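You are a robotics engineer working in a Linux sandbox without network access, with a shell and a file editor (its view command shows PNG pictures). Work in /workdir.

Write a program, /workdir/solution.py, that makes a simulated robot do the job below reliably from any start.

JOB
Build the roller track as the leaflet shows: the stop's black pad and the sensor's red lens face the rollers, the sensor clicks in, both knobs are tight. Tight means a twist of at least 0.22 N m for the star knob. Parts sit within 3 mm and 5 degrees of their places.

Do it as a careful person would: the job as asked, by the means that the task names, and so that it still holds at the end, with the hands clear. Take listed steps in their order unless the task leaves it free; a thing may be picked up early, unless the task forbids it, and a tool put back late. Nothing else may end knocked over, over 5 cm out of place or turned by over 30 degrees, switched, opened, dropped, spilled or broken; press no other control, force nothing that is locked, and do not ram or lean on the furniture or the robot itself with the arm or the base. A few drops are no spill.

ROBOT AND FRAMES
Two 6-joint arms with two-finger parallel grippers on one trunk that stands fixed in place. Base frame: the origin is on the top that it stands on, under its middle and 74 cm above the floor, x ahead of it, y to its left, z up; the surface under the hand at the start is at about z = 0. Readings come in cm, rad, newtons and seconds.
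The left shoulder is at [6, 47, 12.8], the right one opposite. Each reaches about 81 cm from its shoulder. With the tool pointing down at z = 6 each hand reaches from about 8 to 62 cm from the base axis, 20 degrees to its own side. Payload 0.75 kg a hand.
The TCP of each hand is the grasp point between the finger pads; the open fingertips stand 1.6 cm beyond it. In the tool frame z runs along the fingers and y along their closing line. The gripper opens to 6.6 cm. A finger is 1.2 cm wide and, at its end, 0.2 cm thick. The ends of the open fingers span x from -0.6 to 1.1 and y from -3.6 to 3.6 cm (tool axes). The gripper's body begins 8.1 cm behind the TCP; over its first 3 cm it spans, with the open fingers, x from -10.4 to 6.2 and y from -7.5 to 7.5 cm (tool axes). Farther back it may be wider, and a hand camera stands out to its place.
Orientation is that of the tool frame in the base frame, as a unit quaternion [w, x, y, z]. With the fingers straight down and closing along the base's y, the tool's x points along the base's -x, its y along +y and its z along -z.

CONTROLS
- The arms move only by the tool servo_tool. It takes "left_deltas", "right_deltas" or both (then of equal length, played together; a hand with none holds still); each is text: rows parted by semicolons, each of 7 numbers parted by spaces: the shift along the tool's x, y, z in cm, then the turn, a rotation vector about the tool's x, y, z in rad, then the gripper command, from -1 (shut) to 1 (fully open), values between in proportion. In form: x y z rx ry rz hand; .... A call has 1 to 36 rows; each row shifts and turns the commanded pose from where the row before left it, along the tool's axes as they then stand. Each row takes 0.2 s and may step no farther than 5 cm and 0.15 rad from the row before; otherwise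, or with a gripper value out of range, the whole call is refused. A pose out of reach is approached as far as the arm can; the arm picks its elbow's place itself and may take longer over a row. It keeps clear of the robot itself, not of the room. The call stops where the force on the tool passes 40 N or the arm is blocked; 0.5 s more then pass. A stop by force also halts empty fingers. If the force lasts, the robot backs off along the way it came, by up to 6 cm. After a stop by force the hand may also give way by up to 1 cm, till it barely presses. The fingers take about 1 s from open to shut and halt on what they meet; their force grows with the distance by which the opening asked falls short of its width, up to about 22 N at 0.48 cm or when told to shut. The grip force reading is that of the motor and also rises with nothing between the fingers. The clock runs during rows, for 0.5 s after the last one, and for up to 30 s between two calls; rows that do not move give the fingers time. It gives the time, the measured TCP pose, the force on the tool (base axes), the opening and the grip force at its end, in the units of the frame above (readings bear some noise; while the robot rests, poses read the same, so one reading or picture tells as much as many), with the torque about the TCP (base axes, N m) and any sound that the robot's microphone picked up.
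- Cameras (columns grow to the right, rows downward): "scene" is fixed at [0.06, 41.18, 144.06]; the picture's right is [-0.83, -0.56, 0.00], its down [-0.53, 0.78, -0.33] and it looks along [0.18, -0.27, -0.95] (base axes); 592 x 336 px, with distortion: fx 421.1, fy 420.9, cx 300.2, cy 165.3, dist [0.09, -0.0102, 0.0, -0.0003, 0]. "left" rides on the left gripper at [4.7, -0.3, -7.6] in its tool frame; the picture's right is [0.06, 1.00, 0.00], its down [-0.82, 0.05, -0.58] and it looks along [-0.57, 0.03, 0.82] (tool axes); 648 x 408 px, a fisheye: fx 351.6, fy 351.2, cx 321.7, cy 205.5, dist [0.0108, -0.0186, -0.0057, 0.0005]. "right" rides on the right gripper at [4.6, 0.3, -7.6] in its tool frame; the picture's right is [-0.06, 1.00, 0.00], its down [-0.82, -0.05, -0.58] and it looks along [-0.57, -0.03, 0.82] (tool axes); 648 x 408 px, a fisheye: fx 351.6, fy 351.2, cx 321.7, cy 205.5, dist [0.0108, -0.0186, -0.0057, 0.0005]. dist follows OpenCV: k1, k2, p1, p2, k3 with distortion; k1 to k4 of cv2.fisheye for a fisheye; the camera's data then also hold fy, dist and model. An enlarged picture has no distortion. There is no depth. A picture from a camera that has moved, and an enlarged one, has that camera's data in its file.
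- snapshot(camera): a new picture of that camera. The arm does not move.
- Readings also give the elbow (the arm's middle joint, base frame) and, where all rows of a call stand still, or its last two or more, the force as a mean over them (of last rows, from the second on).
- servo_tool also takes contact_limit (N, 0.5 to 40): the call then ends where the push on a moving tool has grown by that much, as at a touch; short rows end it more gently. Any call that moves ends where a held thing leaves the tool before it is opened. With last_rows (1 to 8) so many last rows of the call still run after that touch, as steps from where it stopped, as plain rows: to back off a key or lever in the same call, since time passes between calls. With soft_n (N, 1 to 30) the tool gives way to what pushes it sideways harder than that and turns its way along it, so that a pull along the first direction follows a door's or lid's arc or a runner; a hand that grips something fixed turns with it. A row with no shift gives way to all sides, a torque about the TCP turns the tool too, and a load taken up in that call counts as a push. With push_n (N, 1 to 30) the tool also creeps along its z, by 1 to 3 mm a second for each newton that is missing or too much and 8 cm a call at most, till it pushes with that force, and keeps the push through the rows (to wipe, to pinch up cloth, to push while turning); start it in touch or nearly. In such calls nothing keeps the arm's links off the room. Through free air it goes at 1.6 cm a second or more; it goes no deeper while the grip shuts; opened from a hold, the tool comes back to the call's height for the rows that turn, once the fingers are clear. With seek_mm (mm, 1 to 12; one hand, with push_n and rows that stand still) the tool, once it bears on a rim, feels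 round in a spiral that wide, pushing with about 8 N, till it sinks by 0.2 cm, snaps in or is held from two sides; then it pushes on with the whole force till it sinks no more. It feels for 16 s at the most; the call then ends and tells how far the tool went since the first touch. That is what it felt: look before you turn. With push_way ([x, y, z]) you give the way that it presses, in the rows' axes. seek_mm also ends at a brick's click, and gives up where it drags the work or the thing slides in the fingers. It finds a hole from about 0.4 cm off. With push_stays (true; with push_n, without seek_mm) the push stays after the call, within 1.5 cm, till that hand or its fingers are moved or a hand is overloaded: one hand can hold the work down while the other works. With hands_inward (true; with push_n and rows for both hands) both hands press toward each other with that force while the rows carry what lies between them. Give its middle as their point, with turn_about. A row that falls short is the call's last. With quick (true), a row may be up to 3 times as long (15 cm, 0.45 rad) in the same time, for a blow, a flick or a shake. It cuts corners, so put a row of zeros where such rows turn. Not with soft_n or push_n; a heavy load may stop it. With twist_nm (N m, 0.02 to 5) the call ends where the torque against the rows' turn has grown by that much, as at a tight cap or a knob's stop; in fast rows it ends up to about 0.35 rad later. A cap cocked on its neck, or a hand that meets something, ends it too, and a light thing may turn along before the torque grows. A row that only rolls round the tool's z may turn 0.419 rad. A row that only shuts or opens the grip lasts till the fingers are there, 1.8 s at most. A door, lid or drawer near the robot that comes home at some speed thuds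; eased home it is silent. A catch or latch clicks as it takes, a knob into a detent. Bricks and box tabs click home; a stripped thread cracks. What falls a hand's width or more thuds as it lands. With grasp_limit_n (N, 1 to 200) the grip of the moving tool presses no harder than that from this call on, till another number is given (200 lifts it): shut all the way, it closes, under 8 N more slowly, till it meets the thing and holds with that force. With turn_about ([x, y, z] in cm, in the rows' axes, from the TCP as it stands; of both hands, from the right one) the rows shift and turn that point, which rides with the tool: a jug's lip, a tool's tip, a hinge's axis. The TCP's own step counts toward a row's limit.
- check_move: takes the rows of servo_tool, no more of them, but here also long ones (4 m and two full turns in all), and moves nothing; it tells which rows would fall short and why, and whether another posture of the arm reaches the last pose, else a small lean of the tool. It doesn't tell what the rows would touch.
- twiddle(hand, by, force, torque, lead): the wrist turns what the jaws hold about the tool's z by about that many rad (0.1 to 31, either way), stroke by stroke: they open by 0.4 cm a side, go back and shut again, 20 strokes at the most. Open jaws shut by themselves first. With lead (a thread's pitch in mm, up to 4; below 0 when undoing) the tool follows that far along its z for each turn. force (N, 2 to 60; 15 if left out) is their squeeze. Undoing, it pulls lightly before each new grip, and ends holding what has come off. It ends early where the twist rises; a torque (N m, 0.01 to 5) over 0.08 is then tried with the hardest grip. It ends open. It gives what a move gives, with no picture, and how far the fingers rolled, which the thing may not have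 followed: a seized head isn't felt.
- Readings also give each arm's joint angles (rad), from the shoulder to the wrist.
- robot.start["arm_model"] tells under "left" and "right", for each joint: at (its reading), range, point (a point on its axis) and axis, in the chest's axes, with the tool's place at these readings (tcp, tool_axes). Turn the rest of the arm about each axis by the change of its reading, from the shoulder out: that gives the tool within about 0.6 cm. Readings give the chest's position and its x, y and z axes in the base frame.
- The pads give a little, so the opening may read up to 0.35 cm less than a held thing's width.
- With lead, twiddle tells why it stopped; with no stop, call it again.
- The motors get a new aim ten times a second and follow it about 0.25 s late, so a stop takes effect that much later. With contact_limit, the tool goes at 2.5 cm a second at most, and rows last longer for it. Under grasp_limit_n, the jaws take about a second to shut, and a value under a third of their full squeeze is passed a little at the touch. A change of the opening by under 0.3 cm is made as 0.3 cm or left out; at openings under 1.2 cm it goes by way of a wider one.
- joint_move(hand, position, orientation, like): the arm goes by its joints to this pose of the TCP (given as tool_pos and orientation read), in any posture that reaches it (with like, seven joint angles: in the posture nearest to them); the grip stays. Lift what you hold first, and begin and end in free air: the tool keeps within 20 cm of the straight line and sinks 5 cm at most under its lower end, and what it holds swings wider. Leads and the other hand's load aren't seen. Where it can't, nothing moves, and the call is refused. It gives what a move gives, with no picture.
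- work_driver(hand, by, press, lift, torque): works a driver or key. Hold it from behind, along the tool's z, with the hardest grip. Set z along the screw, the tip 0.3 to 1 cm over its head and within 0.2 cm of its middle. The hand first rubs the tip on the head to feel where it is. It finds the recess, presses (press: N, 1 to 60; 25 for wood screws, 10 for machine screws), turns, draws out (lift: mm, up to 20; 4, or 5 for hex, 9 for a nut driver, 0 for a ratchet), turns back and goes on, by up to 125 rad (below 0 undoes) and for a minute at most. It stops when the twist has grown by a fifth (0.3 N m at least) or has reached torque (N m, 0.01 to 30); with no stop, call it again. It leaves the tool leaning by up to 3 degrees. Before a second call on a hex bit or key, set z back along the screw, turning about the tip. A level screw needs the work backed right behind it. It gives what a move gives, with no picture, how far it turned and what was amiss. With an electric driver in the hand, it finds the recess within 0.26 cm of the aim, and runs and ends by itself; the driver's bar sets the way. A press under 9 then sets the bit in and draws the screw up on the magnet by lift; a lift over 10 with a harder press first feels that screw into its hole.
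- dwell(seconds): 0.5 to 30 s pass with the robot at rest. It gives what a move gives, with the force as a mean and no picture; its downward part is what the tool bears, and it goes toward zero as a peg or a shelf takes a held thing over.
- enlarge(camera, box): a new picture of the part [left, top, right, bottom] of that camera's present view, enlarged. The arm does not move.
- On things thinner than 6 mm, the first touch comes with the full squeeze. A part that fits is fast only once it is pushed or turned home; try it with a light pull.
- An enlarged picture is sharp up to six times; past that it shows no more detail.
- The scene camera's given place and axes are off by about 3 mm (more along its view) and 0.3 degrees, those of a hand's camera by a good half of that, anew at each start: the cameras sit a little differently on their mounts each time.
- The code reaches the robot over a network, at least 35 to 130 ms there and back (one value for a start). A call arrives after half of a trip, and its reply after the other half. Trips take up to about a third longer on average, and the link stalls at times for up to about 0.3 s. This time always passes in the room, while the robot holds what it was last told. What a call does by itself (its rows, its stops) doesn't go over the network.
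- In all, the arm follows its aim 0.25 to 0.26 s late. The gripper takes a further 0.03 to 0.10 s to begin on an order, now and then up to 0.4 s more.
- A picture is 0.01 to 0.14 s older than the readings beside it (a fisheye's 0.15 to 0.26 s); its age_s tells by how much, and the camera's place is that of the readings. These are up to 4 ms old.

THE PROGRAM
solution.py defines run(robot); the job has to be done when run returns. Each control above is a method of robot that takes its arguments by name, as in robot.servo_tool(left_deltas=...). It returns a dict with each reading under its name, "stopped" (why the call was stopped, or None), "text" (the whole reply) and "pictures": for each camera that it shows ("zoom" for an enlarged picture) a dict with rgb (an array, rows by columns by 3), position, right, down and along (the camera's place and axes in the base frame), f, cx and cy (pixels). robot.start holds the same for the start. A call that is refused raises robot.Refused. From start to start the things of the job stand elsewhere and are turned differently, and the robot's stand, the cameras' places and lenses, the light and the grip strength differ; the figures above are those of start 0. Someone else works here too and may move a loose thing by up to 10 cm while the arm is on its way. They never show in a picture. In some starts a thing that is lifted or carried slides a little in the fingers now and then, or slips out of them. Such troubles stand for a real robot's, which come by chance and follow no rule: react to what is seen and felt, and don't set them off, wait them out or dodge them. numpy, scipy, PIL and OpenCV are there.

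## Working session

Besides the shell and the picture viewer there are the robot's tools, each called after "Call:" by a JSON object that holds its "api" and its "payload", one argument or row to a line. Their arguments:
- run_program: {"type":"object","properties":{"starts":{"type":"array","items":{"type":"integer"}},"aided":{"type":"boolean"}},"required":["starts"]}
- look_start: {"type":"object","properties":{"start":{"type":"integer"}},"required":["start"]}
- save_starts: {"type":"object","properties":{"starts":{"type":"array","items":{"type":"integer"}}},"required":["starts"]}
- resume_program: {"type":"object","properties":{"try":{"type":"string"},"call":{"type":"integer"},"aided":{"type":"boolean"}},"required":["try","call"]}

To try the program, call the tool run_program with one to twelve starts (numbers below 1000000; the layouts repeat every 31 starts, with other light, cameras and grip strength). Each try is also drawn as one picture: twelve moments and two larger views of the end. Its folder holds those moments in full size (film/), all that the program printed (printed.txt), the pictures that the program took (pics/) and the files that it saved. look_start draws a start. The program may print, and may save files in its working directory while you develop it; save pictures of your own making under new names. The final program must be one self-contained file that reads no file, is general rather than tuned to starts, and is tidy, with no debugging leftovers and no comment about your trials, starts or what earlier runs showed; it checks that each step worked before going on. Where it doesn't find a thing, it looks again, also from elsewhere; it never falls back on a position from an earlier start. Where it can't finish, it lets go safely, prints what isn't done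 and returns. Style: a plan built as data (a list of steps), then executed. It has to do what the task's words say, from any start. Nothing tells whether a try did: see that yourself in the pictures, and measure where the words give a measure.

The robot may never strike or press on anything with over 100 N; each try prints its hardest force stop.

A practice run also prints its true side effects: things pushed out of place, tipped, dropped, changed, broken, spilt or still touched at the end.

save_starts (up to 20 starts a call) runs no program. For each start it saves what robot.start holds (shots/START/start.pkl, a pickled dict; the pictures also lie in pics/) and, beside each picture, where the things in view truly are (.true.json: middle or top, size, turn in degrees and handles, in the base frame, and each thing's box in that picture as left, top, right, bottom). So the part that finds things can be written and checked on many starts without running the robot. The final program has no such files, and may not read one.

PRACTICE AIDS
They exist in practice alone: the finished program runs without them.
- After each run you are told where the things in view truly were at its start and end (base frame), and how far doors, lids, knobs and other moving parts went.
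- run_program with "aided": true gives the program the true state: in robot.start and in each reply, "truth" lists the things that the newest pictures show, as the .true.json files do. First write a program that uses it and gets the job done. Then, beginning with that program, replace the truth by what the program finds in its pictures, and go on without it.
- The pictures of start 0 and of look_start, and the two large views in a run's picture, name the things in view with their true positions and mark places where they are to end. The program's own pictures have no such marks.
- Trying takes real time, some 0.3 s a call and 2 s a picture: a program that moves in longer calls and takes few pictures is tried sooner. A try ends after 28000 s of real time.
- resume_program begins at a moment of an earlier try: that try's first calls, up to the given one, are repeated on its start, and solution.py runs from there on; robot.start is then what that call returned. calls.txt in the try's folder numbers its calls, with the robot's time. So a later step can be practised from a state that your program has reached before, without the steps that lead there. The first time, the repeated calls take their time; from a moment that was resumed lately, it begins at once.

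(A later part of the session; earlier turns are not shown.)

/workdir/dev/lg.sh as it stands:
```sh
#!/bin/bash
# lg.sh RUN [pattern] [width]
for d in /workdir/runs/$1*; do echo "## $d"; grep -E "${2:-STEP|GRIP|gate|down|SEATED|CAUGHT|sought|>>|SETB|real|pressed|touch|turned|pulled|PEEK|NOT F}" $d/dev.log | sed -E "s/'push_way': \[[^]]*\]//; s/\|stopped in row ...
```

```bash
cd /workdir; for s in 93 94 95 97; do echo "=== $s"; bash dev/lg.sh 031_start$s 'STEP|SETB|CAUGHT|STRAY|NOT F|heard|DROP|plan|GRIP|UNTWIST|twist' 200 | head -70; cat runs/031_start$s/printed.txt | tail -8; done
```

```text
=== 93
## /workdir/runs/031_start93
0|0 ==== STEP survey 0
52|98 ==== STEP sensor clicked in 0
52|98 plan sensor [('right', 69, '56', [67.0, -24.0]), ('right', 69, '56', [45.0, -40.0]), ('right', 61, '50', [45.0, -40.0]), ('right', 61, '50', [43.0, -6.0])]
66|123 GRIP sensor 2.08 [-0.   -0.16 -0.11  0.3   0.1  -0.49]
68|126 plan sensor [('right', 112, '0', [66.0, -24.0]), ('right', 112, '6', [45.0, -40.0]), ('right', 61, '0', [45.0, -40.0]), ('right', 61, '0', [43.0, -6.0])]
75|139 STRAY sensor 0.76 -> 0.88, 104.8 -> 129.7
75|139 STRAY frame 0.58 -> 0.81, 129.7 -> 170.1
81|152 plan sensor [('right', 61, '0', [45.0, -40.0]), ('right', 61, '0', [43.0, -6.0])]
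92|166 GRIP sensor 2.08 [0.02 0.04 0.2  0.19 0.38 0.11]
94|169 plan sensor [('right', 112, '0', [45.0, -40.0]), ('right', 112, '0', [43.0, -6.0])]
127|217   >> servo_tool {} None heard: snap
134|224 ==== STEP guide rail 1 on its pins 0
134|224 plan guide rail [('left', 9, '50', [51.0, 27.0]), ('left', 9, '50', [38.0, 7.0])]
146|248 GRIP guide rail 1.95 [ 0.05 -0.04  0.18  0.33  0.05  0.1 ]
148|251 plan guide rail [('left', 156, '0', [51.0, 27.0]), ('left', 156, '0', [38.0, 7.0])]
172|278 ==== STEP guide rail 2 on its pins 0
172|278 plan guide rail [('right', 103, '5', [56.0, -9.0]), ('right', 103, '4', [16.0, 4.0])]
185|311 GRIP guide rail 1.92 [-0.09  0.    0.3  -0.09  0.05 -0.29]
187|314 plan guide rail [('right', 156, '0', [56.0, -9.0]), ('right', 156, '2', [16.0, 4.0])]
211|342 ==== STEP star knob 1 tight 0
211|342 plan star knob [('left', 4, '0', [34.0, 46.0]), ('left', 4, '0', [38.0, 7.0])]
225|376 GRIP star knob 3.26 [-0.02  0.01  0.06  0.07 -0.08  0.01]
227|379 plan star knob [('left', 204, '0', [34.0, 46.0]), ('left', 204, '0', [38.0, 7.0])]
298|498   >> servo_tool {'twist_nm': 0.15} stopped in row 32 (left hand): the torque grew by the amount asked stopped in row 32 (left hand): the torque grew by the amount asked; the commanded pose is 
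299|499 twist 0.49
300|500 twist 0.52
317|524 UNTWIST 0.443 -0.33 gap 3.26
318|524 UNTWIST 0.451 -0.43 gap 3.26
319|525 UNTWIST 0.455 -0.28 gap 3.26
320|526 UNTWIST 0.458 -0.27 gap 3.26
321|526 UNTWIST 0.462 -0.33 gap 3.26
322|527 UNTWIST 0.464 -0.25 gap 3.26
323|528 UNTWIST 0.467 -0.35 gap 3.26
324|529 UNTWIST 0.471 -0.29 gap 3.26
325|530 UNTWIST 0.474 -0.28 gap 3.26
326|530 UNTWIST 0.478 -0.34 gap 3.26
327|531 UNTWIST 0.481 -0.28 gap 3.26
328|532 UNTWIST 0.485 -0.29 gap 3.26
329|533 UNTWIST 0.488 -0.30 gap 3.26
330|533 UNTWIST 0.490 -0.33 gap 3.26
331|534 UNTWIST 0.495 -0.26 gap 3.26
332|535 UNTWIST 0.499 -0.34 gap 3.26
333|536 UNTWIST 0.504 -0.32 gap 3.26
334|536 UNTWIST 0.509 -0.34 gap 3.26
335|537 UNTWIST 0.514 -0.28 gap 3.26
336|538 UNTWIST 0.520 -0.30 gap 3.26
337|539 UNTWIST 0.523 -0.32 gap 3.26
338|540 UNTWIST 0.528 -0.31 gap 3.26
339|540 UNTWIST 0.532 -0.31 gap 3.26
340|541 UNTWIST 0.535 -0.29 gap 3.26
341|542 UNTWIST 0.541 -0.30 gap 3.26
342|542 UNTWIST 0.544 -0.30 gap 3.26
343|543 UNTWIST 0.549 -0.28 gap 3.26
344|544 UNTWIST 0.556 -0.30 gap 3.26
345|545 UNTWIST 0.563 -0.28 gap 3.26
346|546 UNTWIST 0.570 -0.26 gap 3.26
347|546 UNTWIST 0.575 -0.22 gap 3.26
348|547 UNTWIST 0.579 -0.25 gap 3.26
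349|548 UNTWIST 0.581 -0.25 gap 3.26
350|549 UNTWIST 0.588 -0.30 gap 3.26
351|549 UNTWIST 0.596 -0.22 gap 3.26
352|550 UNTWIST 0.603 -0.21 gap 3.26
353|551 UNTWIST 0.610 -0.24 gap 3.26
354|552 UNTWIST 0.619 -0.24 gap 3.26
355|552 UNTWIST 0.626 -0.21 gap 3.26
356|553 UNTWIST 0.635 -0.21 gap 3.26
357|554 UNTWIST 0.643 -0.29 gap 3.26
358|555 UNTWIST 0.656 -0.24 gap 3.26
359|556 UNTWIST 0.664 -0.23 gap 3.26
The roller track is built.
=== 94
## /workdir/runs/031_start94
0|0 ==== STEP survey 0
46|79 ==== STEP sensor clicked in 0
46|79 plan sensor [('right', 81, '3', [60.0, -34.0]), ('right', 81, '3', [21.0, 4.0]), ('left', 13, '55', [21.0, 4.0]), ('left', 13, '58', [39.0, 16.0])]
57|108 GRIP sensor 4.09 [ 0.11 -0.01  0.02 -0.29 -0.05 -0.04]
59|111 plan sensor [('right', 112, '0', [60.0, -34.0]), ('right', 112, '1', [21.0, 4.0]), ('left', 13, '5', [21.0, 4.0]), ('left', 13, '8', [39.0, 16.0])]
71|134 plan sensor [('left', 13, '5', [21.0, 4.0]), ('left', 13, '8', [39.0, 16.0])]
86|163 GRIP sensor 2.09 [-0.06 -0.09  0.17  0.3  -0.33  0.05]
88|166 plan sensor [('left', 112, '0', [21.0, 5.0]), ('left', 112, '8', [39.0, 16.0])]
120|225   >> servo_tool {} None heard: snap
127|232 ==== STEP guide rail 1 on its pins 0
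127|232 plan guide rail [('right', 139, '3', [52.0, -16.0]), ('right', 139, '5', [48.0, 2.0]), ('left', 12, '51', [48.0, 2.0]), ('left', 12, '51', [26.0, 14.0])]
144|264 GRIP guide rail 2.16 [ 0.06  0.    0.02  0.02 -0.01  0.3 ]
146|268 plan guide rail [('right', 156, '0', [52.0, -15.0]), ('right', 156, '2', [48.0, 2.0]), ('left', 12, '1', [48.0, 2.0]), ('left', 12, '1', [26.0, 14.0])]
151|275 STRAY guide rail 0.57 -> 0.68, 168.2 -> 221.9
157|287 plan guide rail [('left', 12, '1', [48.0, 2.0]), ('left', 12, '1', [26.0, 14.0])]
172|320 GRIP guide rail 1.96 [ 0.22 -0.16 -0.13  0.24  0.19 -0.23]
174|324 plan guide rail [('left', 156, '0', [48.0, 2.0]), ('left', 156, '1', [26.0, 14.0])]
193|349 ==== STEP guide rail 2 on its pins 0
193|349 plan guide rail [('left', 7, '0', [58.0, 44.0]), ('left', 7, '3', [24.0, -9.0])]
196|356 STRAY guide rail 0.70 -> 0.97, 40.9 -> 66.3
196|356 plan guide rail [('left', 7, '0', [55.0, 44.0]), ('left', 7, '3', [24.0, -9.0])]
207|369 GRIP guide rail 1.96 [ 0.03  0.07  0.12 -0.26  0.19  0.12]
209|372 plan guide rail [('left', 156, '0', [55.0, 44.0]), ('left', 156, '3', [24.0, -9.0])]
223|397 CAUGHT
235|413 ==== STEP star knob 1 tight 0
235|413 plan star knob [('left', 5, '0', [53.0, 25.0]), ('left', 5, '0', [26.0, 14.0])]
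247|435 GRIP star knob 3.24 [ 0.11 -0.02  0.07  0.27 -0.05  0.  ]
249|438 plan star knob [('left', 204, '0', [53.0, 25.0]), ('left', 204, '0', [26.0, 14.0])]
326|572   >> servo_tool {'twist_nm': 0.15} stopped in row 31 (left hand): the torque grew by the amount asked stopped in row 31 (left hand): the torque grew by the amount asked; the commanded pose is 
327|573 twist 0.31
328|575 twist 0.31
329|576 twist 0.36
330|577 twist 0.34
331|578 twist 0.35
332|579 twist 0.43
333|581 twist 0.44
334|582 twist 0.45
335|583 twist 0.52
350|600 UNTWIST -1.665 -0.27 gap 3.24
351|600 UNTWIST -1.663 -0.29 gap 3.24
352|601 UNTWIST -1.659 -0.24 gap 3.24
353|602 UNTWIST -1.652 -0.31 gap 3.24
354|603 UNTWIST -1.651 -0.23 gap 3.24
355|604 UNTWIST -1.649 -0.25 gap 3.24
356|605 UNTWIST -1.647 -0.17 gap 3.24
357|606 UNTWIST -1.644 -0.42 gap 3.24
358|606 UNTWIST -1.640 -0.30 gap 3.24
359|607 UNTWIST -1.637 -0.23 gap 3.24
360|608 UNTWIST -1.635 -0.18 gap 3.24
361|609 UNTWIST -1.633 -0.18 gap 3.24
362|610 UNTWIST -1.628 -0.35 gap 3.24
363|610 UNTWIST -1.624 -0.23 gap 3.24
364|611 UNTWIST -1.623 -0.15 gap 3.24
365|612 UNTWIST -1.619 -0.30 gap 3.24
366|613 UNTWIST -1.617 -0.26 gap 3.24
367|614 UNTWIST -1.614 -0.25 gap 3.24
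368|614 UNTWIST -1.610 -0.21 gap 3.24
369|615 UNTWIST -1.609 -0.21 gap 3.24
370|616 UNTWIST -1.605 -0.23 gap 3.24
371|617 UNTWIST -1.597 -0.29 gap 3.24
372|618 UNTWIST -1.593 -0.22 gap 3.24
373|618 UNTWIST -1.591 -0.24 gap 3.24
374|619 UNTWIST -1.590 -0.22 gap 3.24
375|620 UNTWIST -1.588 -0.22 gap 3.24
376|621 UNTWIST -1.584 -0.21 gap 3.24
377|621 UNTWIST -1.583 -0.21 gap 3.24
378|622 UNTWIST -1.579 -0.22 gap 3.24
379|623 UNTWIST -1.570 -0.34 gap 3.24
380|624 UNTWIST -1.567 -0.20 gap 3.24
The roller track is built.
=== 95
## /workdir/runs/031_start95
0|0 ==== STEP survey 0
51|110 ==== STEP sensor clicked in 0
51|110 plan sensor [('right', 68, '57', [45.0, -38.0]), ('right', 68, '57', [32.0, -15.0]), ('right', 61, '50', [32.0, -15.0]), ('right', 61, '50', [42.0, -8.0])]
54|118 STRAY sensor 0.50 -> 0.93, -24.8 -> 8.9
54|118 SETBACK the end stop is not where it was
54|118 ==== STEP sensor clicked in 1
68|153 plan sensor [('right', 79, '3', [46.0, -35.0]), ('right', 79, '3', [48.0, -46.0]), ('right', 69, '55', [48.0, -46.0]), ('right', 69, '56', [37.0, -48.0]), ('right', 61, '50', [37.0, -48.0]), ('
80|178 GRIP sensor 4.1 [ 0.08  0.03  0.08 -0.27  0.21  0.13]
82|181 plan sensor [('right', 112, '0', [46.0, -35.0]), ('right', 112, '1', [30.0, -14.0]), ('right', 69, '5', [30.0, -14.0]), ('right', 69, '6', [37.0, -48.0]), ('right', 61, '0', [37.0, -48.0]), ('r
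93|205 plan sensor [('right', 69, '5', [30.0, -14.0]), ('right', 69, '6', [37.0, -48.0]), ('right', 61, '0', [37.0, -48.0]), ('right', 61, '0', [42.0, -8.0])]
104|226 GRIP sensor 2.1 [-0.09 -0.03  0.08 -0.1   0.1   0.07]
106|229 plan sensor [('right', 112, '0', [30.0, -14.0]), ('right', 112, '6', [36.0, -48.0]), ('right', 61, '0', [36.0, -48.0]), ('right', 61, '0', [42.0, -8.0])]
118|255 plan sensor [('right', 61, '0', [36.0, -48.0]), ('right', 61, '0', [42.0, -8.0])]
129|269 GRIP sensor 2.1 [ 0.07 -0.06  0.11  0.23  0.34  0.11]
131|272 plan sensor [('right', 112, '0', [35.0, -48.0]), ('right', 112, '0', [42.0, -8.0])]
168|325   >> servo_tool {} None heard: snap
175|331 ==== STEP guide rail 1 on its pins 0
175|331 plan guide rail [('right', 82, '51', [49.0, -12.0]), ('right', 82, '52', [39.0, 5.0])]
187|353 GRIP guide rail 1.95 [-0.12 -0.01  0.    0.08 -0.22  0.18]
189|356 plan guide rail [('right', 156, '0', [49.0, -12.0]), ('right', 156, '2', [39.0, 5.0])]
213|385 ==== STEP guide rail 2 on its pins 0
213|385 plan guide rail [('left', 8, '0', [51.0, 30.0]), ('left', 8, '0', [16.0, 5.0])]
226|415 GRIP guide rail 1.95 [ 0.04 -0.01  0.03 -0.18 -0.18  0.18]
228|418 plan guide rail [('left', 156, '0', [50.0, 30.0]), ('left', 156, '0', [16.0, 5.0])]
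250|454 ==== STEP star knob 1 tight 0
250|454 plan star knob [('left', 5, '1', [60.0, 31.0]), ('left', 5, '0', [39.0, 5.0])]
261|472 GRIP star knob 3.25 [ 0.06 -0.08  0.43 -0.21  0.19  0.08]
263|475 plan star knob [('left', 204, '0', [60.0, 31.0]), ('left', 204, '0', [39.0, 5.0])]
329|596   >> servo_tool {'twist_nm': 0.15} stopped in row 32 (left hand): the torque grew by the amount asked stopped in row 32 (left hand): the torque grew by the amount asked; the commanded pose is 
330|597 twist 0.39
331|598 twist 0.46
332|599 twist 0.49
333|601 twist 0.50
350|632 UNTWIST 1.387 -0.29 gap 3.25
351|633 UNTWIST 1.389 -0.25 gap 3.25
352|634 UNTWIST 1.392 -0.26 gap 3.25
353|635 UNTWIST 1.394 -0.31 gap 3.25
354|636 UNTWIST 1.396 -0.23 gap 3.25
355|636 UNTWIST 1.398 -0.28 gap 3.25
356|637 UNTWIST 1.401 -0.20 gap 3.25
357|638 UNTWIST 1.403 -0.27 gap 3.25
358|639 UNTWIST 1.405 -0.34 gap 3.25
359|640 UNTWIST 1.410 -0.26 gap 3.25
360|641 UNTWIST 1.412 -0.21 gap 3.25
361|642 UNTWIST 1.413 -0.28 gap 3.25
362|642 UNTWIST 1.415 -0.20 gap 3.25
363|643 UNTWIST 1.417 -0.25 gap 3.25
364|644 UNTWIST 1.419 -0.23 gap 3.25
365|645 UNTWIST 1.420 -0.22 gap 3.25
366|646 UNTWIST 1.424 -0.30 gap 3.25
367|646 UNTWIST 1.426 -0.20 gap 3.25
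368|647 UNTWIST 1.431 -0.32 gap 3.25
369|648 UNTWIST 1.433 -0.22 gap 3.25
370|649 UNTWIST 1.434 -0.25 gap 3.25
371|650 UNTWIST 1.436 -0.14 gap 3.25
372|651 UNTWIST 1.440 -0.27 gap 3.25
373|651 UNTWIST 1.441 -0.26 gap 3.25
374|652 UNTWIST 1.443 -0.22 gap 3.25
375|653 UNTWIST 1.445 -0.31 gap 3.25
376|654 UNTWIST 1.448 -0.24 gap 3.25
377|655 UNTWIST 1.450 -0.29 gap 3.25
378|656 UNTWIST 1.454 -0.23 gap 3.25
379|656 UNTWIST 1.455 -0.27 gap 3.25
380|657 UNTWIST 1.457 -0.19 gap 3.25
381|658 UNTWIST 1.464 -0.29 gap 3.25
382|659 UNTWIST 1.466 -0.28 gap 3.25
383|660 UNTWIST 1.469 -0.25 gap 3.25
384|661 UNTWIST 1.471 -0.25 gap 3.25
385|662 UNTWIST 1.473 -0.29 gap 3.25
sensor clicked in: the end stop is not where it was
The roller track is built.
=== 97
## /workdir/runs/031_start97
0|0 ==== STEP survey 0
55|104 ==== STEP sensor clicked in 0
55|104 plan sensor [('right', 79, '6', [66.0, -35.0]), ('right', 79, '3', [32.0, -23.0]), ('right', 68, '55', [32.0, -23.0]), ('right', 68, '59', [20.0, -22.0])]
70|127 GRIP sensor 4.09 [-0.04 -0.1   0.08  0.32 -0.03  0.34]
72|130 plan sensor [('right', 112, '0', [66.0, -35.0]), ('right', 112, '1', [32.0, -23.0]), ('right', 68, '5', [32.0, -23.0]), ('right', 68, '9', [20.0, -22.0])]
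84|156 plan sensor [('right', 68, '5', [32.0, -23.0]), ('right', 68, '9', [20.0, -22.0])]
95|174 GRIP sensor 2.1 [-0.01 -0.02 -0.03  0.09  0.01 -0.31]
97|177 plan sensor [('right', 112, '0', [32.0, -23.0]), ('right', 112, '9', [20.0, -22.0])]
129|222   >> servo_tool {} None heard: snap
136|228 ==== STEP guide rail 1 on its pins 0
136|228 plan guide rail [('right', 87, '50', [53.0, -25.0]), ('right', 87, '50', [33.0, -16.0])]
149|252 GRIP guide rail 1.96 [ 0.11  0.01  0.14  0.22  0.47 -0.14]
151|255 plan guide rail [('right', 156, '0', [53.0, -25.0]), ('right', 156, '0', [33.0, -16.0])]
175|285 ==== STEP guide rail 2 on its pins 0
175|285 plan guide rail [('left', 10, '0', [54.0, 15.0]), ('left', 10, '0', [26.0, 6.0])]
188|312 GRIP guide rail 1.96 [-0.16  0.11  0.31 -0.19 -0.26 -0.2 ]
190|315 plan guide rail [('left', 156, '0', [53.0, 15.0]), ('left', 156, '0', [26.0, 6.0])]
211|350 ==== STEP star knob 1 tight 0
211|350 plan star knob [('left', 3, '0', [38.0, 42.0]), ('left', 3, '0', [26.0, -3.0]), ('right', 104, '0', [26.0, -3.0]), ('right', 104, '0', [33.0, -16.0])]
222|368 GRIP star knob 3.28 [-0.04  0.05  0.06  0.05 -0.07 -0.21]
224|371 plan star knob [('left', 204, '0', [39.0, 42.0]), ('left', 204, '0', [26.0, -3.0]), ('right', 104, '0', [26.0, -3.0]), ('right', 104, '0', [33.0, -16.0])]
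235|394 plan star knob [('right', 104, '0', [26.0, -3.0]), ('right', 104, '0', [33.0, -16.0])]
248|417 GRIP star knob 3.28 [ 0.03  0.04  0.1  -0.03  0.28 -0.05]
250|420 plan star knob [('right', 204, '0', [26.0, -3.0]), ('right', 204, '0', [33.0, -16.0])]
323|550   >> servo_tool {'twist_nm': 0.15} stopped in row 35 (right hand): the torque grew by the amount asked stopped in row 35 (right hand): the torque grew by the amount asked; the commanded pose i
329|558   >> servo_tool {'twist_nm': 0.15} stopped in row 3 (right hand): the torque grew by the amount asked stopped in row 3 (right hand): the torque grew by the amount asked; the commanded pose is 
330|560 twist 0.37
331|561 twist 0.37
332|562 twist 0.41
333|563 twist 0.39
334|564 twist 0.48
335|566 twist 0.51
350|592 UNTWIST 0.043 -0.31 gap 3.28
351|593 UNTWIST 0.038 -0.22 gap 3.28
352|594 UNTWIST 0.036 -0.16 gap 3.28
353|595 UNTWIST 0.026 -0.13 gap 3.28
354|596 UNTWIST 0.024 -0.23 gap 3.28
355|596 UNTWIST 0.020 -0.36 gap 3.28
356|597 UNTWIST 0.017 -0.27 gap 3.28
357|598 UNTWIST 0.014 -0.25 gap 3.28
358|599 UNTWIST 0.010 -0.40 gap 3.28
359|600 UNTWIST 0.007 -0.29 gap 3.28
360|600 UNTWIST 0.003 -0.22 gap 3.28
361|601 UNTWIST -0.000 -0.43 gap 3.28
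362|602 UNTWIST -0.004 -0.26 gap 3.28
363|603 UNTWIST -0.007 -0.22 gap 3.28
364|604 UNTWIST -0.009 -0.15 gap 3.28
365|604 UNTWIST -0.013 -0.38 gap 3.28
366|605 UNTWIST -0.016 -0.25 gap 3.28
367|606 UNTWIST -0.020 -0.17 gap 3.28
368|607 UNTWIST -0.023 -0.32 gap 3.28
369|608 UNTWIST -0.027 -0.28 gap 3.28
370|608 UNTWIST -0.028 -0.21 gap 3.28
371|609 UNTWIST -0.030 -0.25 gap 3.28
372|610 UNTWIST -0.034 -0.22 gap 3.28
373|611 UNTWIST -0.041 -0.34 gap 3.28
374|611 UNTWIST -0.044 -0.18 gap 3.28
375|612 UNTWIST -0.048 -0.21 gap 3.28
376|613 UNTWIST -0.053 -0.33 gap 3.28
377|614 UNTWIST -0.056 -0.20 gap 3.28
378|614 UNTWIST -0.058 -0.19 gap 3.28
379|615 UNTWIST -0.060 -0.16 gap 3.28
380|616 UNTWIST -0.062 -0.11 gap 3.28
381|617 UNTWIST -0.063 -0.23 gap 3.28
382|618 UNTWIST -0.065 -0.17 gap 3.28
383|618 UNTWIST -0.067 -0.21 gap 3.28
384|619 UNTWIST -0.069 -0.15 gap 3.28
385|620 UNTWIST -0.070 -0.19 gap 3.28
386|621 UNTWIST -0.074 -0.23 gap 3.28
The roller track is built.
```

```bash
cd /workdir; cat src/a_geometry.py src/b_parts.py
```

```text
import collections
import contextlib
import functools
import itertools

import cv2
import numpy as np
from scipy.linalg import block_diag
from scipy.spatial import ConvexHull
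from scipy.spatial.transform import Rotation

# --------------------------------------------------------------------------------------
# Poses: 4 x 4 matrices, lengths in cm, angles in rad
# --------------------------------------------------------------------------------------

DEG = np.pi / 180
UP = np.array([0.0, 0.0, 1.0])


def pose(position=(0, 0, 0), rotation=None):
    T = np.eye(4)
    T[:3, 3] = position
    if rotation is not None:
        T[:3, :3] = rotation
    return T


def turn(vector):
    return Rotation.from_rotvec(np.array(vector, float)).as_matrix()


def turn_vector(R):
    return Rotation.from_matrix(R[:3, :3]).as_rotvec()


def rot_x(a):
    c, s = np.cos(a), np.sin(a)
    return np.array([[1, 0, 0], [0, c, -s], [0, s, c]])


def rot_y(a):
    c, s = np.cos(a), np.sin(a)
    return np.array([[c, 0, s], [0, 1, 0], [-s, 0, c]])


def rot_z(a):
    c, s = np.cos(a), np.sin(a)
    return np.array([[c, -s, 0], [s, c, 0], [0, 0, 1]])


def flat(x, y, yaw, z=0.0):
    return pose((x, y, z), rot_z(yaw))


def heading(T):
    return np.arctan2(T[1, 0], T[0, 0])


def inverse(T):
    return pose(-T[:3, :3].T @ T[:3, 3], T[:3, :3].T)


def apply(T, points):
    """The points as moved by a pose, or by each of many."""
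    if T.ndim == 3:
        return points @ T[:, :3, :3].transpose(0, 2, 1) + T[:, None, :3, 3]
    return np.asarray(points, float) @ T[:3, :3].T + T[:3, 3]


def nudge(six):
    return pose(six[:3], turn(six[3:]))


def difference(A, B):
    """The shift and turn, in A's axes, that lead from A to B."""
    D = inverse(A) @ B
    return np.r_[D[:3, 3], turn_vector(D)]


def adjoint(T):
    """Carries a small shift and turn from T's axes into those in which T is given."""
    R = T[:3, :3]
    return np.block([[R, np.cross(T[:3, 3], R.T).T], [np.zeros((3, 3)), R]])


def shifted(T, by):
    T = np.array(T)
    T[..., :3, 3] += by
    return T


def raised(T, by):
    return shifted(T, UP * by)


def between(A, B, share):
    return A @ nudge(difference(A, B) * share)


def unit(v):
    return v / (np.linalg.norm(v, axis=-1, keepdims=True) + 1e-12)


def wrap(angle, period=2 * np.pi):
    return (angle + period / 2) % period - period / 2


# --------------------------------------------------------------------------------------
# Shapes: unions of convex solids, with points sampled along their edges
# --------------------------------------------------------------------------------------

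def box(xs, ys, zs):
    return np.array(list(itertools.product(xs, ys, zs)), float)


def prism(profile, ys):
    """An x-z profile drawn out along y."""
    return np.array([(x, y, z) for x, z in profile for y in ys], float)


def lathe(profile, axis=2, at=(0, 0, 0), sides=24):
    """A profile of (place on the axis, radius) turned about a coordinate axis."""
    a = (np.arange(sides) + 0.5) * 2 * np.pi / sides
    rings = [np.c_[r * np.cos(a), r * np.sin(a), np.full(sides, h)] for h, r in profile]
    return np.roll(np.vstack(rings), axis - 2, axis=1) + at


class Solid:
    """A convex solid. Its looks name the colour feature in which it stands out."""

    def __init__(self, points, looks=None, hole=False):
        self.points, self.looks, self.hole = points, looks, hole
        self.hull = ConvexHull(points)
        self.planes = np.unique(self.hull.equations.round(6), axis=0)
        self.centre, self.half = (points.max(0) + points.min(0)) / 2, np.ptp(points, axis=0) / 2
        self.radius = np.linalg.norm(points - self.centre, axis=1).max()

    def depth(self, points):
        """How far the points lie inside; below zero outside."""
        return -(points @ self.planes[:, :3].T + self.planes[:, 3]).max(axis=1)

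    def edges(self):
        hull = self.hull
        for i, (corners, others) in enumerate(zip(hull.simplices, hull.neighbors)):
            for k, j in enumerate(others):
                a, b = hull.equations[i, :3], hull.equations[j, :3]
                if j > i and a @ b < 0.9999:
                    yield self.points[np.delete(corners, k)], a, b

    def blocks(self, points, eye):
        """Which lines of sight from the points to the eye pass through the solid."""
        start = points @ self.planes[:, :3].T + self.planes[:, 3] + 0.015
        slope = (self.planes[:, :3] @ eye + self.planes[:, 3] + 0.015) - start
        cut = -start / np.where(np.abs(slope) < 1e-9, 1e-9, slope)
        enter = np.where(slope < -1e-9, cut, 0).max(axis=1)
        leave = np.where(slope < -1e-9, 1, cut).min(axis=1)
        return np.maximum(enter, 0) < np.minimum(leave, 1)


class Shape:
    def __init__(self, solids, spacing=0.3, real=None):
        """`real` tells which points lie on true edges, where the shape is a part of something larger."""
        self.solids = [s for s in solids if not s.hole and s.half.min() > 0.01]     # the others only show their edges
        self.corners = np.vstack([s.points for s in self.solids])
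        self.centre, self.half = (self.corners.max(0) + self.corners.min(0)) / 2, np.ptp(self.corners, axis=0) / 2
        self.radius = np.linalg.norm(self.corners - self.centre, axis=1).max()
        self.centres, self.radii = np.array([s.centre for s in self.solids]), np.array([s.radius for s in self.solids])
        rows, looks = [], []
        for solid in solids:
            for (p, q), a, b in solid.edges() if solid.looks else ():
                length = np.linalg.norm(q - p)
                if solid.hole and max(a[2], b[2]) < 0.99:
                    continue
                count = max(1, int(length / spacing + 0.37))
                for share in (np.arange(count) + 0.5) / count:
                    rows.append(np.r_[p + share * (q - p), (q - p) / length, a, b,
                                      length / count, solid.hole])
                    looks.append(solid.looks)
        rows, looks = np.array(rows).reshape(-1, 14), np.array(looks)
        P, A, B, hole = rows[:, :3], rows[:, 6:9], rows[:, 9:12], rows[:, 13] > 0
        keep = real(P) if real else np.ones(len(rows), bool)
        sharp = (A * B).sum(1) < 0.9
        for solid in self.solids:
            for out, inside in ((A, B), (B, A)):
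                keep &= hole | ~sharp | (solid.depth(P + 0.02 * (out - inside)) < 0)
            keep &= hole | (solid.depth(P + 0.02 * (A + B)) < 0)
        self.at, self.along, self.a, self.b = P[keep], rows[keep, 3:6], A[keep], B[keep]
        self.length, self.hole, self.sharp, self.looks = rows[keep, 12], hole[keep], sharp[keep], looks[keep]

    def distance(self, points, far):
        """About how far the points lie from the shape, up to `far`."""
        result = np.full(len(points), float(far))
        near = np.flatnonzero((np.abs(points - self.centre) < self.half + far).all(axis=1))
        for solid in self.solids if len(near) else ():
            from_box = np.linalg.norm(np.maximum(np.abs(points[near] - solid.centre) - solid.half, 0), axis=1)
            close = from_box < np.maximum(result[near], 1e-6)
            index, from_box = near[close], np.where(from_box[close] > 0, from_box[close], -far)
            result[index] = np.minimum(result[index], np.maximum(from_box, -solid.depth(points[index])))
        return result

    def blocks(self, points, eye, looks=None):
        """Which points the shape, or its solids with these looks, hides from the eye."""
        covered = np.zeros(len(points), bool)
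        offsets = self.centres - eye
        along = offsets @ unit(points - eye).T
        near = (offsets ** 2).sum(1)[:, None] - along ** 2 < self.radii[:, None] ** 2
        near &= along - self.radii[:, None] < np.linalg.norm(points - eye, axis=1)
        for k in np.flatnonzero(near.any(axis=1)):
            if looks in (None, self.solids[k].looks):
                index = np.flatnonzero(near[k] & ~covered)
                covered[index] = self.solids[k].blocks(points[index], eye)
        return covered


def spread_out(points, count):
    """So many of the points, as far from each other as may be."""
    chosen, apart = [], np.linalg.norm(points - points.mean(0), axis=1)
    for _ in range(count):
        chosen.append(points[apart.argmax()])
        apart = np.minimum(apart, np.linalg.norm(points - chosen[-1], axis=1))
    return np.array(chosen)


def hidden(points, eye, bodies):
    """Which points are hidden from the eye by the bodies: shapes with their poses."""
    covered = np.zeros(len(points), bool)
    for shape, place in bodies:
        back, index = inverse(place), np.flatnonzero(~covered)
        covered[index] = shape.blocks(apply(back, points[index]), apply(back, eye))
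    return covered


def distance(points, bodies, far=7.0):
    """How far the points lie from the nearest of the bodies."""
    rows = points.reshape(-1, 3)
    return np.min([shape.distance(apply(inverse(T), rows), far) for shape, T in bodies], axis=0).reshape(points.shape[:-1])

# --------------------------------------------------------------------------------------
# The parts of the kit, the bench and the gripper
# --------------------------------------------------------------------------------------

HALF_TURN = flat(0, 0, np.pi)
TIP = 1.58          # from the TCP to the fingertips
PAD_X = 0.3         # the middle of the pads, along the tool's x
WIDE = 6.6          # the opening of the open gripper
SIDE_Y, SIDE_TOP = 11.39, 4.1
SLOTS = 4.6 * (np.arange(6) - 2.5)
CRADLE_BEDS = [pose((x, 0, 2.2)) for x in (-5.6, 0, 5.6)]


class Kind:
    """What is known of a sort of thing.

    `tint` is its first solid's colour against the bench's, as logarithms: red over green, blue
    over green, and green. `rests` are the ways it can lie on the bench, the usual one first, and
    `yaws` the headings, in degrees, at which it is looked for. `stands` are the ways it may be set
    down. `twins` are turns that leave it the same, `mix_ups` turns after which it only looks much
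    the same. `passes` are grasps in which it is handed to the other hand once it has fallen over.
    """

    def __init__(self, name, solids, tint=None, rests=(pose(),), yaws=range(0, 180, 3), stands=(), twins=(pose(),),
                 mix_ups=(), grasps=(), passes=(), **sampling):
        self.name, self.shape, self.tint = name, Shape(solids, **sampling), tint
        self.rests, self.yaws, self.stands = rests, yaws, stands or all_ways(rests[:1], 15)
        self.twins, self.mix_ups, self.grasps, self.passes = twins, list(mix_ups), list(grasps), passes
        self.skin = spread_out(self.shape.at, int(30 + 6 * min(self.shape.radius, 15)))
        self.axis = self.shape.centre + np.outer((-1, 1), self.shape.half * ((0, 0, 1) if name == "star knob" else (0, 1, 0)))
        half = solids[0].half * np.where(solids[0].half > 0.7 * solids[0].half.max(), 0.7, 0.4)
        self.core = solids[0].centre + np.vstack([box(*[(-h, h) for h in half * share]) for share in (0.2, 0.6, 1)])


class Grasp:
    """A pose of the tool in a thing's axes, with the width between the fingers.

    A grasp that is askew only serves to fetch a thing from a place that is hard to reach.
    """

    def __init__(self, place, width, cost, askew=False):
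        self.pose, self.width, self.cost, self.askew = place, width, cost, askew


def all_ways(rests, degrees):
    """The resting poses, turned to all headings in such steps."""
    return [flat(0, 0, yaw * DEG) @ rest for rest in rests for yaw in range(0, 360, degrees)]


def resting(solids, rotation):
    """The pose in which the solids, turned so, touch the bench with their middle over the origin."""
    points = np.vstack([solid.points for solid in solids]) @ rotation.T
    return pose(np.r_[-(points.max(0) + points.min(0))[:2] / 2, -points[:, 2].min()], rotation)


def grasps(point, closing, approach, pitches, width, beyond, cost=0.0, pad=PAD_X):
    """Grasps over a point, both ways round, with the fingertips `beyond` it."""
    for pitch, sign in itertools.product(pitches, (1, -1)):
        y, z = sign * np.array(closing, float), turn(np.multiply(closing, pitch * DEG)) @ approach
        R = np.c_[np.cross(y, z), y, z]
        yield Grasp(pose(point - R @ (pad, 0, TIP - beyond), R), width, cost)


def askew(holds, degrees):
    """The grasps, drawn back a little and leaning to either side about their fingertips."""
    for grasp, sign in itertools.product(holds, (1, -1)):
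        place = grasp.pose @ pose((0, 0, TIP - 0.47), rot_x(sign * degrees * DEG)) @ pose((0, 0, -TIP))
        yield Grasp(place, grasp.width + 0.15, grasp.cost + 2, askew=True)


def comb(ends, ys, foot, top, slots, looks):
    """A wall with chamfered slots, each given by its middle, half width and floor."""
    solids, start, lead = [], ends[0], 0
    for middle, half, floor in slots + [(ends[1], 0, None)]:
        end, trail = middle - half, 0.17 if floor else 0
        solids.append(Solid(prism([(start, foot), (end, foot), (end, top - trail), (end - trail, top),
                                   (start + lead, top), (start, top - lead)], ys), looks))
        if floor:
            solids.append(Solid(box((end, middle + half), ys, (foot, floor)), looks))
        start, lead = middle + half, trail
    return solids


def frame_kind():
    """Its origin lies between the studs; x runs to the stop's slot, y to the socket's side."""
    solids = [Solid(box((s * 9.55, s * 13.46), (-10.39, 10.39), (0.3, 1.24)), "top") for s in (1, -1)]
    solids.append(Solid(box((12.16, 15.24), (12.95, 15.24), (0.12, 3.38)), "dark"))
    slots = [(x, 0.46, 3.0) for x in SLOTS] + [(16.3, 0.77, 2.6)]
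    for y in (SIDE_Y, -SIDE_Y):
        solids += comb((-13.98, 18.48), (y - 1, y + 1), 0.1, SIDE_TOP, slots, "top")
        solids.append(Solid(lathe([(SIDE_TOP, 0.39), (6.12, 0.39), (6.42, 0.31)], 2, (0, y, 0), 16), "any"))
        for x in (-9.2, 9.2):
            solids.append(Solid(lathe([(SIDE_TOP, 0.3), (5.03, 0.3), (5.31, 0.18)], 2, (x, y, 0), 16), "any"))
    return Kind("frame", solids, (0.25, 0, 0.5), mix_ups=[HALF_TURN])


def cradle_kind():
    solids = [Solid(box((-8.2, 8.2), (-12.2, 12.2), (0, 0.5)), "wood")]
    for y in (11.4, -11.4):
        solids += comb((-8.2, 8.2), (y - 0.8, y + 0.8), 0.5, 2.6, [(x, 0.55, 1.8) for x in (-5.6, 0, 5.6)], "wood")
    return Kind("cradle", solids, (0.44, -0.29, -0.2), twins=[pose(), HALF_TURN])


def roller_kind(name, tint):
    solids = [Solid(lathe([(-10.32, 0.95), (-10.05, 1.15), (10.05, 1.15), (10.32, 0.95)], 1, sides=32), "any"),
              Solid(lathe([(-11.8, 0.4), (11.8, 0.4)], 1, sides=16), "any")]
    spins = np.arange(-60, 61, 10) * DEG
    holds = [g for a in spins[3:-3] for g in grasps((0, 0, 0), rot_y(a)[:, 0], -rot_y(a)[:, 2], range(-30, 31, 10), 2.3, 0.8)]
    twins = [T @ pose(rotation=rot_y(a)) for T in (pose(), HALF_TURN) for a in spins]
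    return Kind(name, solids, tint, [pose((0, 0, 1.15))], twins=twins, grasps=holds)


def stop_kind():
    """Its pad is on the side of -x."""
    solids = [Solid(box((-0.69, 0.69), (-12.4, 12.4), (1.15, 5)), "red"),
              Solid(box((-0.69, 0.69), (-10.32, 10.32), (0, 1.15)), "red"),
              Solid(box((-1, -0.69), (-9, 9), (3.2, 4.7)), "dark")]
    holds = grasps((-0.15, 0, 4.0), (1, 0, 0), -UP, range(-40, 41, 10), 1.7, 0.7)
    passes = [g for y in (4, -4) for x in (1, -1) for g in grasps((0, y, 2.5), UP, (x, 0, 0), (-20, 0, 20), 5.0, 0.35)]
    rests = [pose()] + all_ways([resting(solids, rot_y(np.pi / 2))], 180)
    return Kind("end stop", solids, (1.05, -0.06, -0.6), rests, mix_ups=[HALF_TURN], grasps=holds, passes=passes)


def sensor_kind():
    """Its lens looks along -y, its cable stub along +y."""
    solids = [Solid(box((-1.09, 1.09), (-0.68, 0.68), (0, 4.2)), "blue"),
              Solid(lathe([(0.68, 0.4), (1.32, 0.4)], 1, (0, 0, 3.27), 16), "any"),
              Solid(box((-0.8, 0.8), (-0.71, -0.68), (2.1, 3.6)), "red")]
    rests = [resting(solids, R) for R in (rot_x(np.pi / 2), np.eye(3), rot_x(-80 * DEG), rot_x(np.pi),
                                          rot_y(np.pi / 2), rot_y(-np.pi / 2))]
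    holds = list(grasps((0, 0, 3.3), (1, 0, 0), -UP, (-20, -10, 0, 10, 20), 2.2, 0.5))
    holds += grasps((0, 0.15, 3.0), (1, 0, 0), -UP, (-42, -48), 2.2, 0.3)
    holds += grasps((0, 0.1, 2.2), (1, 0, 0), -UP, (-70, -90, -110), 2.2, 0.45)
    # The rest serve a sensor that lies far out or has fallen over.
    holds += grasps((0, 0.1, 2.1), UP, (0, -1, 0), (-40, -20, 20, 40), 4.2, 0.35, 2)
    holds += grasps((0, 0.15, 1.2), (1, 0, 0), -UP, (-135, -170, 170), 2.2, 0.3, 2)
    holds += grasps((0, -0.1, 3.0), (1, 0, 0), -UP, (30, 42, 60, 80, 100), 2.2, 0.4, 2)
    holds += [g for x in (1, -1) for g in grasps((0.3 * x, 0, 1.2), (0, x, 0), -UP, (45, 75, 105), 1.4, 0.4, 2)]
    half_turns = [pose((0, 0, 2.1), turn(np.pi * axis)) @ pose((0, 0, -2.1)) for axis in np.eye(3)]
    return Kind("sensor", solids, (-0.22, 0.52, -0.25), rests, range(0, 180, 15), all_ways(rests[:2], 20),
                mix_ups=half_turns, grasps=holds, spacing=0.12)


def guide_kind():
    solids = [Solid(box((-12.8, 12.8), (-1, 1), (0, 1.57)), "yellow")]
    for x, r in ((-9.2, 0.365), (0, 0.465), (9.2, 0.365)):
        solids.append(Solid(lathe([(0, r), (1.57, r)], 2, (x, 0, 0), 16), "top", hole=True))
    holds = [g for x in (0, -4.6, 4.6) for g in grasps((x, 0, 0.9), (0, 1, 0), -UP, range(-40, 41, 10), 2.0, 0.55, abs(x) / 2)]
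    holds += askew([g for x in (-3, 3) for g in grasps((x, 0, 0.9), (0, 1, 0), -UP, (-30, 0, 30), 2.0, 0.55)], 20)
    passes = [g for x in (4, -4) for y in (1, -1) for g in grasps((x, 0, 0.8), UP, (0, y, 0), (-20, 0, 20), 1.6, 0.3)]
    return Kind("guide rail", solids, (0.36, -0.95, 0.4), [pose(), resting(solids, rot_x(np.pi / 2))],
                twins=[pose(), HALF_TURN], grasps=holds, passes=passes)


def knob_kind():
    """It is held between its lobes, or by their tips when it has to be turned over."""
    solids = [Solid(lathe([(1.1, 1.55), (2.5, 1.55)]), "black"), Solid(lathe([(0, 1.0), (1.1, 1.0)]), "black")]
    sixths = [rot_z(k * np.pi / 3) for k in range(6)]
    solids += [Solid(lathe([(1.1, 0.64), (2.5, 0.64)], 2, 1.15 * R[:, 0], 16), "black") for R in sixths]
    holds = [g for R in sixths[:3] for g in grasps((0, 0, 1.8), R[:, 1], -UP, (0,), 3.25, 0.7, pad=0)]
    holds += [g for R in sixths[:3] for g in grasps((0, 0, 1.8), R[:, 1], -UP, (-45, -30, -15, 15, 30, 45), 3.25, 0.6)]
    holds += [g for R in sixths for g in grasps((0, 0, 1.6), R[:, 0], -UP, (42, 48, 90, 135, 170), 3.55, 0.35, 2)]
    rests = [pose(), resting(solids, rot_x(np.pi))] + all_ways([resting(solids, rot_x(a * DEG)) for a in (90, 60)], 60)
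    stands = [pose()] + all_ways([resting(solids, rot_x(np.pi / 2) @ R) for R in sixths], 30)
    return Kind("star knob", solids, (0.25, 0, -0.65), rests, range(0, 60, 20), stands, all_ways([pose()], 30),
                [flat(0, 0, 20 * DEG), flat(0, 0, -20 * DEG)], holds, spacing=0.15)


def leaflet_kind():
    """The sheet on its stand, which leans back along +x."""
    solids = [Solid(prism([(-9.6, 0.3), (-9.4, 0.2), (5.55, 26.4), (5.35, 26.5)], (-21, 21)), "paper")]
    for k in range(1, 9):
        solids.append(Solid(prism([(-9.2 + 1.66 * k, 0), (-9.2 + 1.66 * k, 2.9 * k), (9.6, 0)], (-19, 19))))
    return Kind("leaflet", solids, yaws=range(-16, 17, 2), spacing=1.0)


def bench_kind():
    """The corner between the pegboard ahead and the wall on the right."""
    solids = [Solid(box((-60, 0), (0, 45), (-0.01, 0)), "bench"),
              Solid(box((0.4, 3), (0, 140), (0, 60))), Solid(box((-130, 3), (-7, -4), (0, 100)))]
    return Kind("bench", solids, yaws=range(-8, 9), spacing=1.5, real=lambda points: np.abs(points[:, :2]).min(axis=1) < 0.01)


FRAME, CRADLE, LEAFLET, BENCH = frame_kind(), cradle_kind(), leaflet_kind(), bench_kind()
STEEL, BRAKE = roller_kind("steel roller", (0.25, 0, 0.3)), roller_kind("brake roller", (0.26, 0, -0.75))
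ROLLERS = (STEEL, BRAKE)
STOP, SENSOR, GUIDE, KNOB = stop_kind(), sensor_kind(), guide_kind(), knob_kind()


def finger_shape(sign):
    """A finger, its pad in the plane y = 0, on the side of y that `sign` gives."""
    blade = [(0.91, 0, TIP), (0.91, 0.17, TIP), (-0.07, 0, 1.54), (-0.07, 0.16, 1.54),
             (-3.2, 0.86, -7), (2.59, 3.94, -7), (2.59, 0.96, -7), (-3.2, 2.5, -7)]
    root = np.vstack([lathe([(0.35, 1.15), (5.5, 1.15)], 1, (1.6, 0, -5.1), 12), box((-2.5, 2.5), (0.55, 5.5), (-6, -8))])
    return Shape([Solid(np.multiply(blade, (1, sign, 1)), "dark"), Solid(root * (1, sign, 1))])


FINGERS = {sign: finger_shape(sign) for sign in (-1, 1)}
HAND = Shape([Solid(box((-4, 6.2), (-7.5, 7.5), (-13, -8.1))), Solid(box((-10.4, -4), (-3.2, 3.2), (-14, -8.1))),
              Solid(box((-5, 5), (-4.5, 4.5), (-24, -13)))])
LINK = Shape([Solid(box((-4.5, 4.5), (-4.5, 4.5), (-3, 35)))])
TRUNK = Shape([Solid(lathe([(0, 5.5), (5, 5.5)], sides=12)), Solid(lathe([(0, 4.8), (8, 4.8), (13, 3)], sides=12)),
               Solid(np.vstack([lathe([(z, 2.3)], 2, (x, 0, 0), 12) for x, z in ((0, 11), (-17, 62))])),
               Solid(box((-19, -6), (-6, 6), (62, 77)))]
              + [Solid(lathe([(0, r), (h, r)], 2, (6, y, 0), 16)) for y in (47, -47) for r, h in ((11, 3), (9.7, 18))])
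TOP = Shape([Solid(box((-100, 200), (-200, 200), (-10, 0)))])
BENCH_FRONT = Shape([Solid(box((-20, 5), (-200, 200), (0, 5)))])       # nothing is set down there
MOUNTS = {"left": pose((4.69, -0.29, -7.69), turn(np.array([-28.06, -26.41, 83.63]) * DEG)),
          "right": pose((4.61, 0.29, -7.54), turn(np.array([-26.88, -28.48, 90.22]) * DEG))}


def fingers(gap):
    return [(shape, pose((0, sign * gap / 2, 0))) for sign, shape in FINGERS.items()]


def hand_balls(gap):
    """Balls that cover the hand: their middles in the tool's axes, and their radii."""
    blade = FINGERS[1].solids[0].points
    tips, roots = blade[[0, 1, 2, 3]], blade[[6, 5, 4, 7]]
    finger = np.vstack([tips + share * (roots - tips) for share in (0, 0.05, 0.1, 0.16, 0.23, 0.3, 0.4, 0.5, 0.65, 0.8)])
    finger = np.vstack([finger, (finger[1::4] + finger[3::4]) / 2, box((0.5, 2.7), (1, 3, 5), (-4.2,))]) + (0, gap / 2, 0)
    body = np.vstack([box(np.linspace(-3, 5.2, 5), np.linspace(-6.5, 6.5, 7), (-9,)), box((-5, -7, -9.4), (-2.2, 0, 2.2), (-9,)),
                      box((-9.4,), (-2.2, 2.2), (-13,)), box((-3, 5.2), (-6.5, 6.5), (-12,)), box((5, 7.5), (-1.5, 1.5), (-8,))])
    balls = [(finger, 0), (finger * (1, -1, 1), 0), (body, 1.1), (box((0,), (0,), (-16, -20, -24)), 5.5)]
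    return np.vstack([p for p, _ in balls]), np.concatenate([np.full(len(p), r) for p, r in balls])
```

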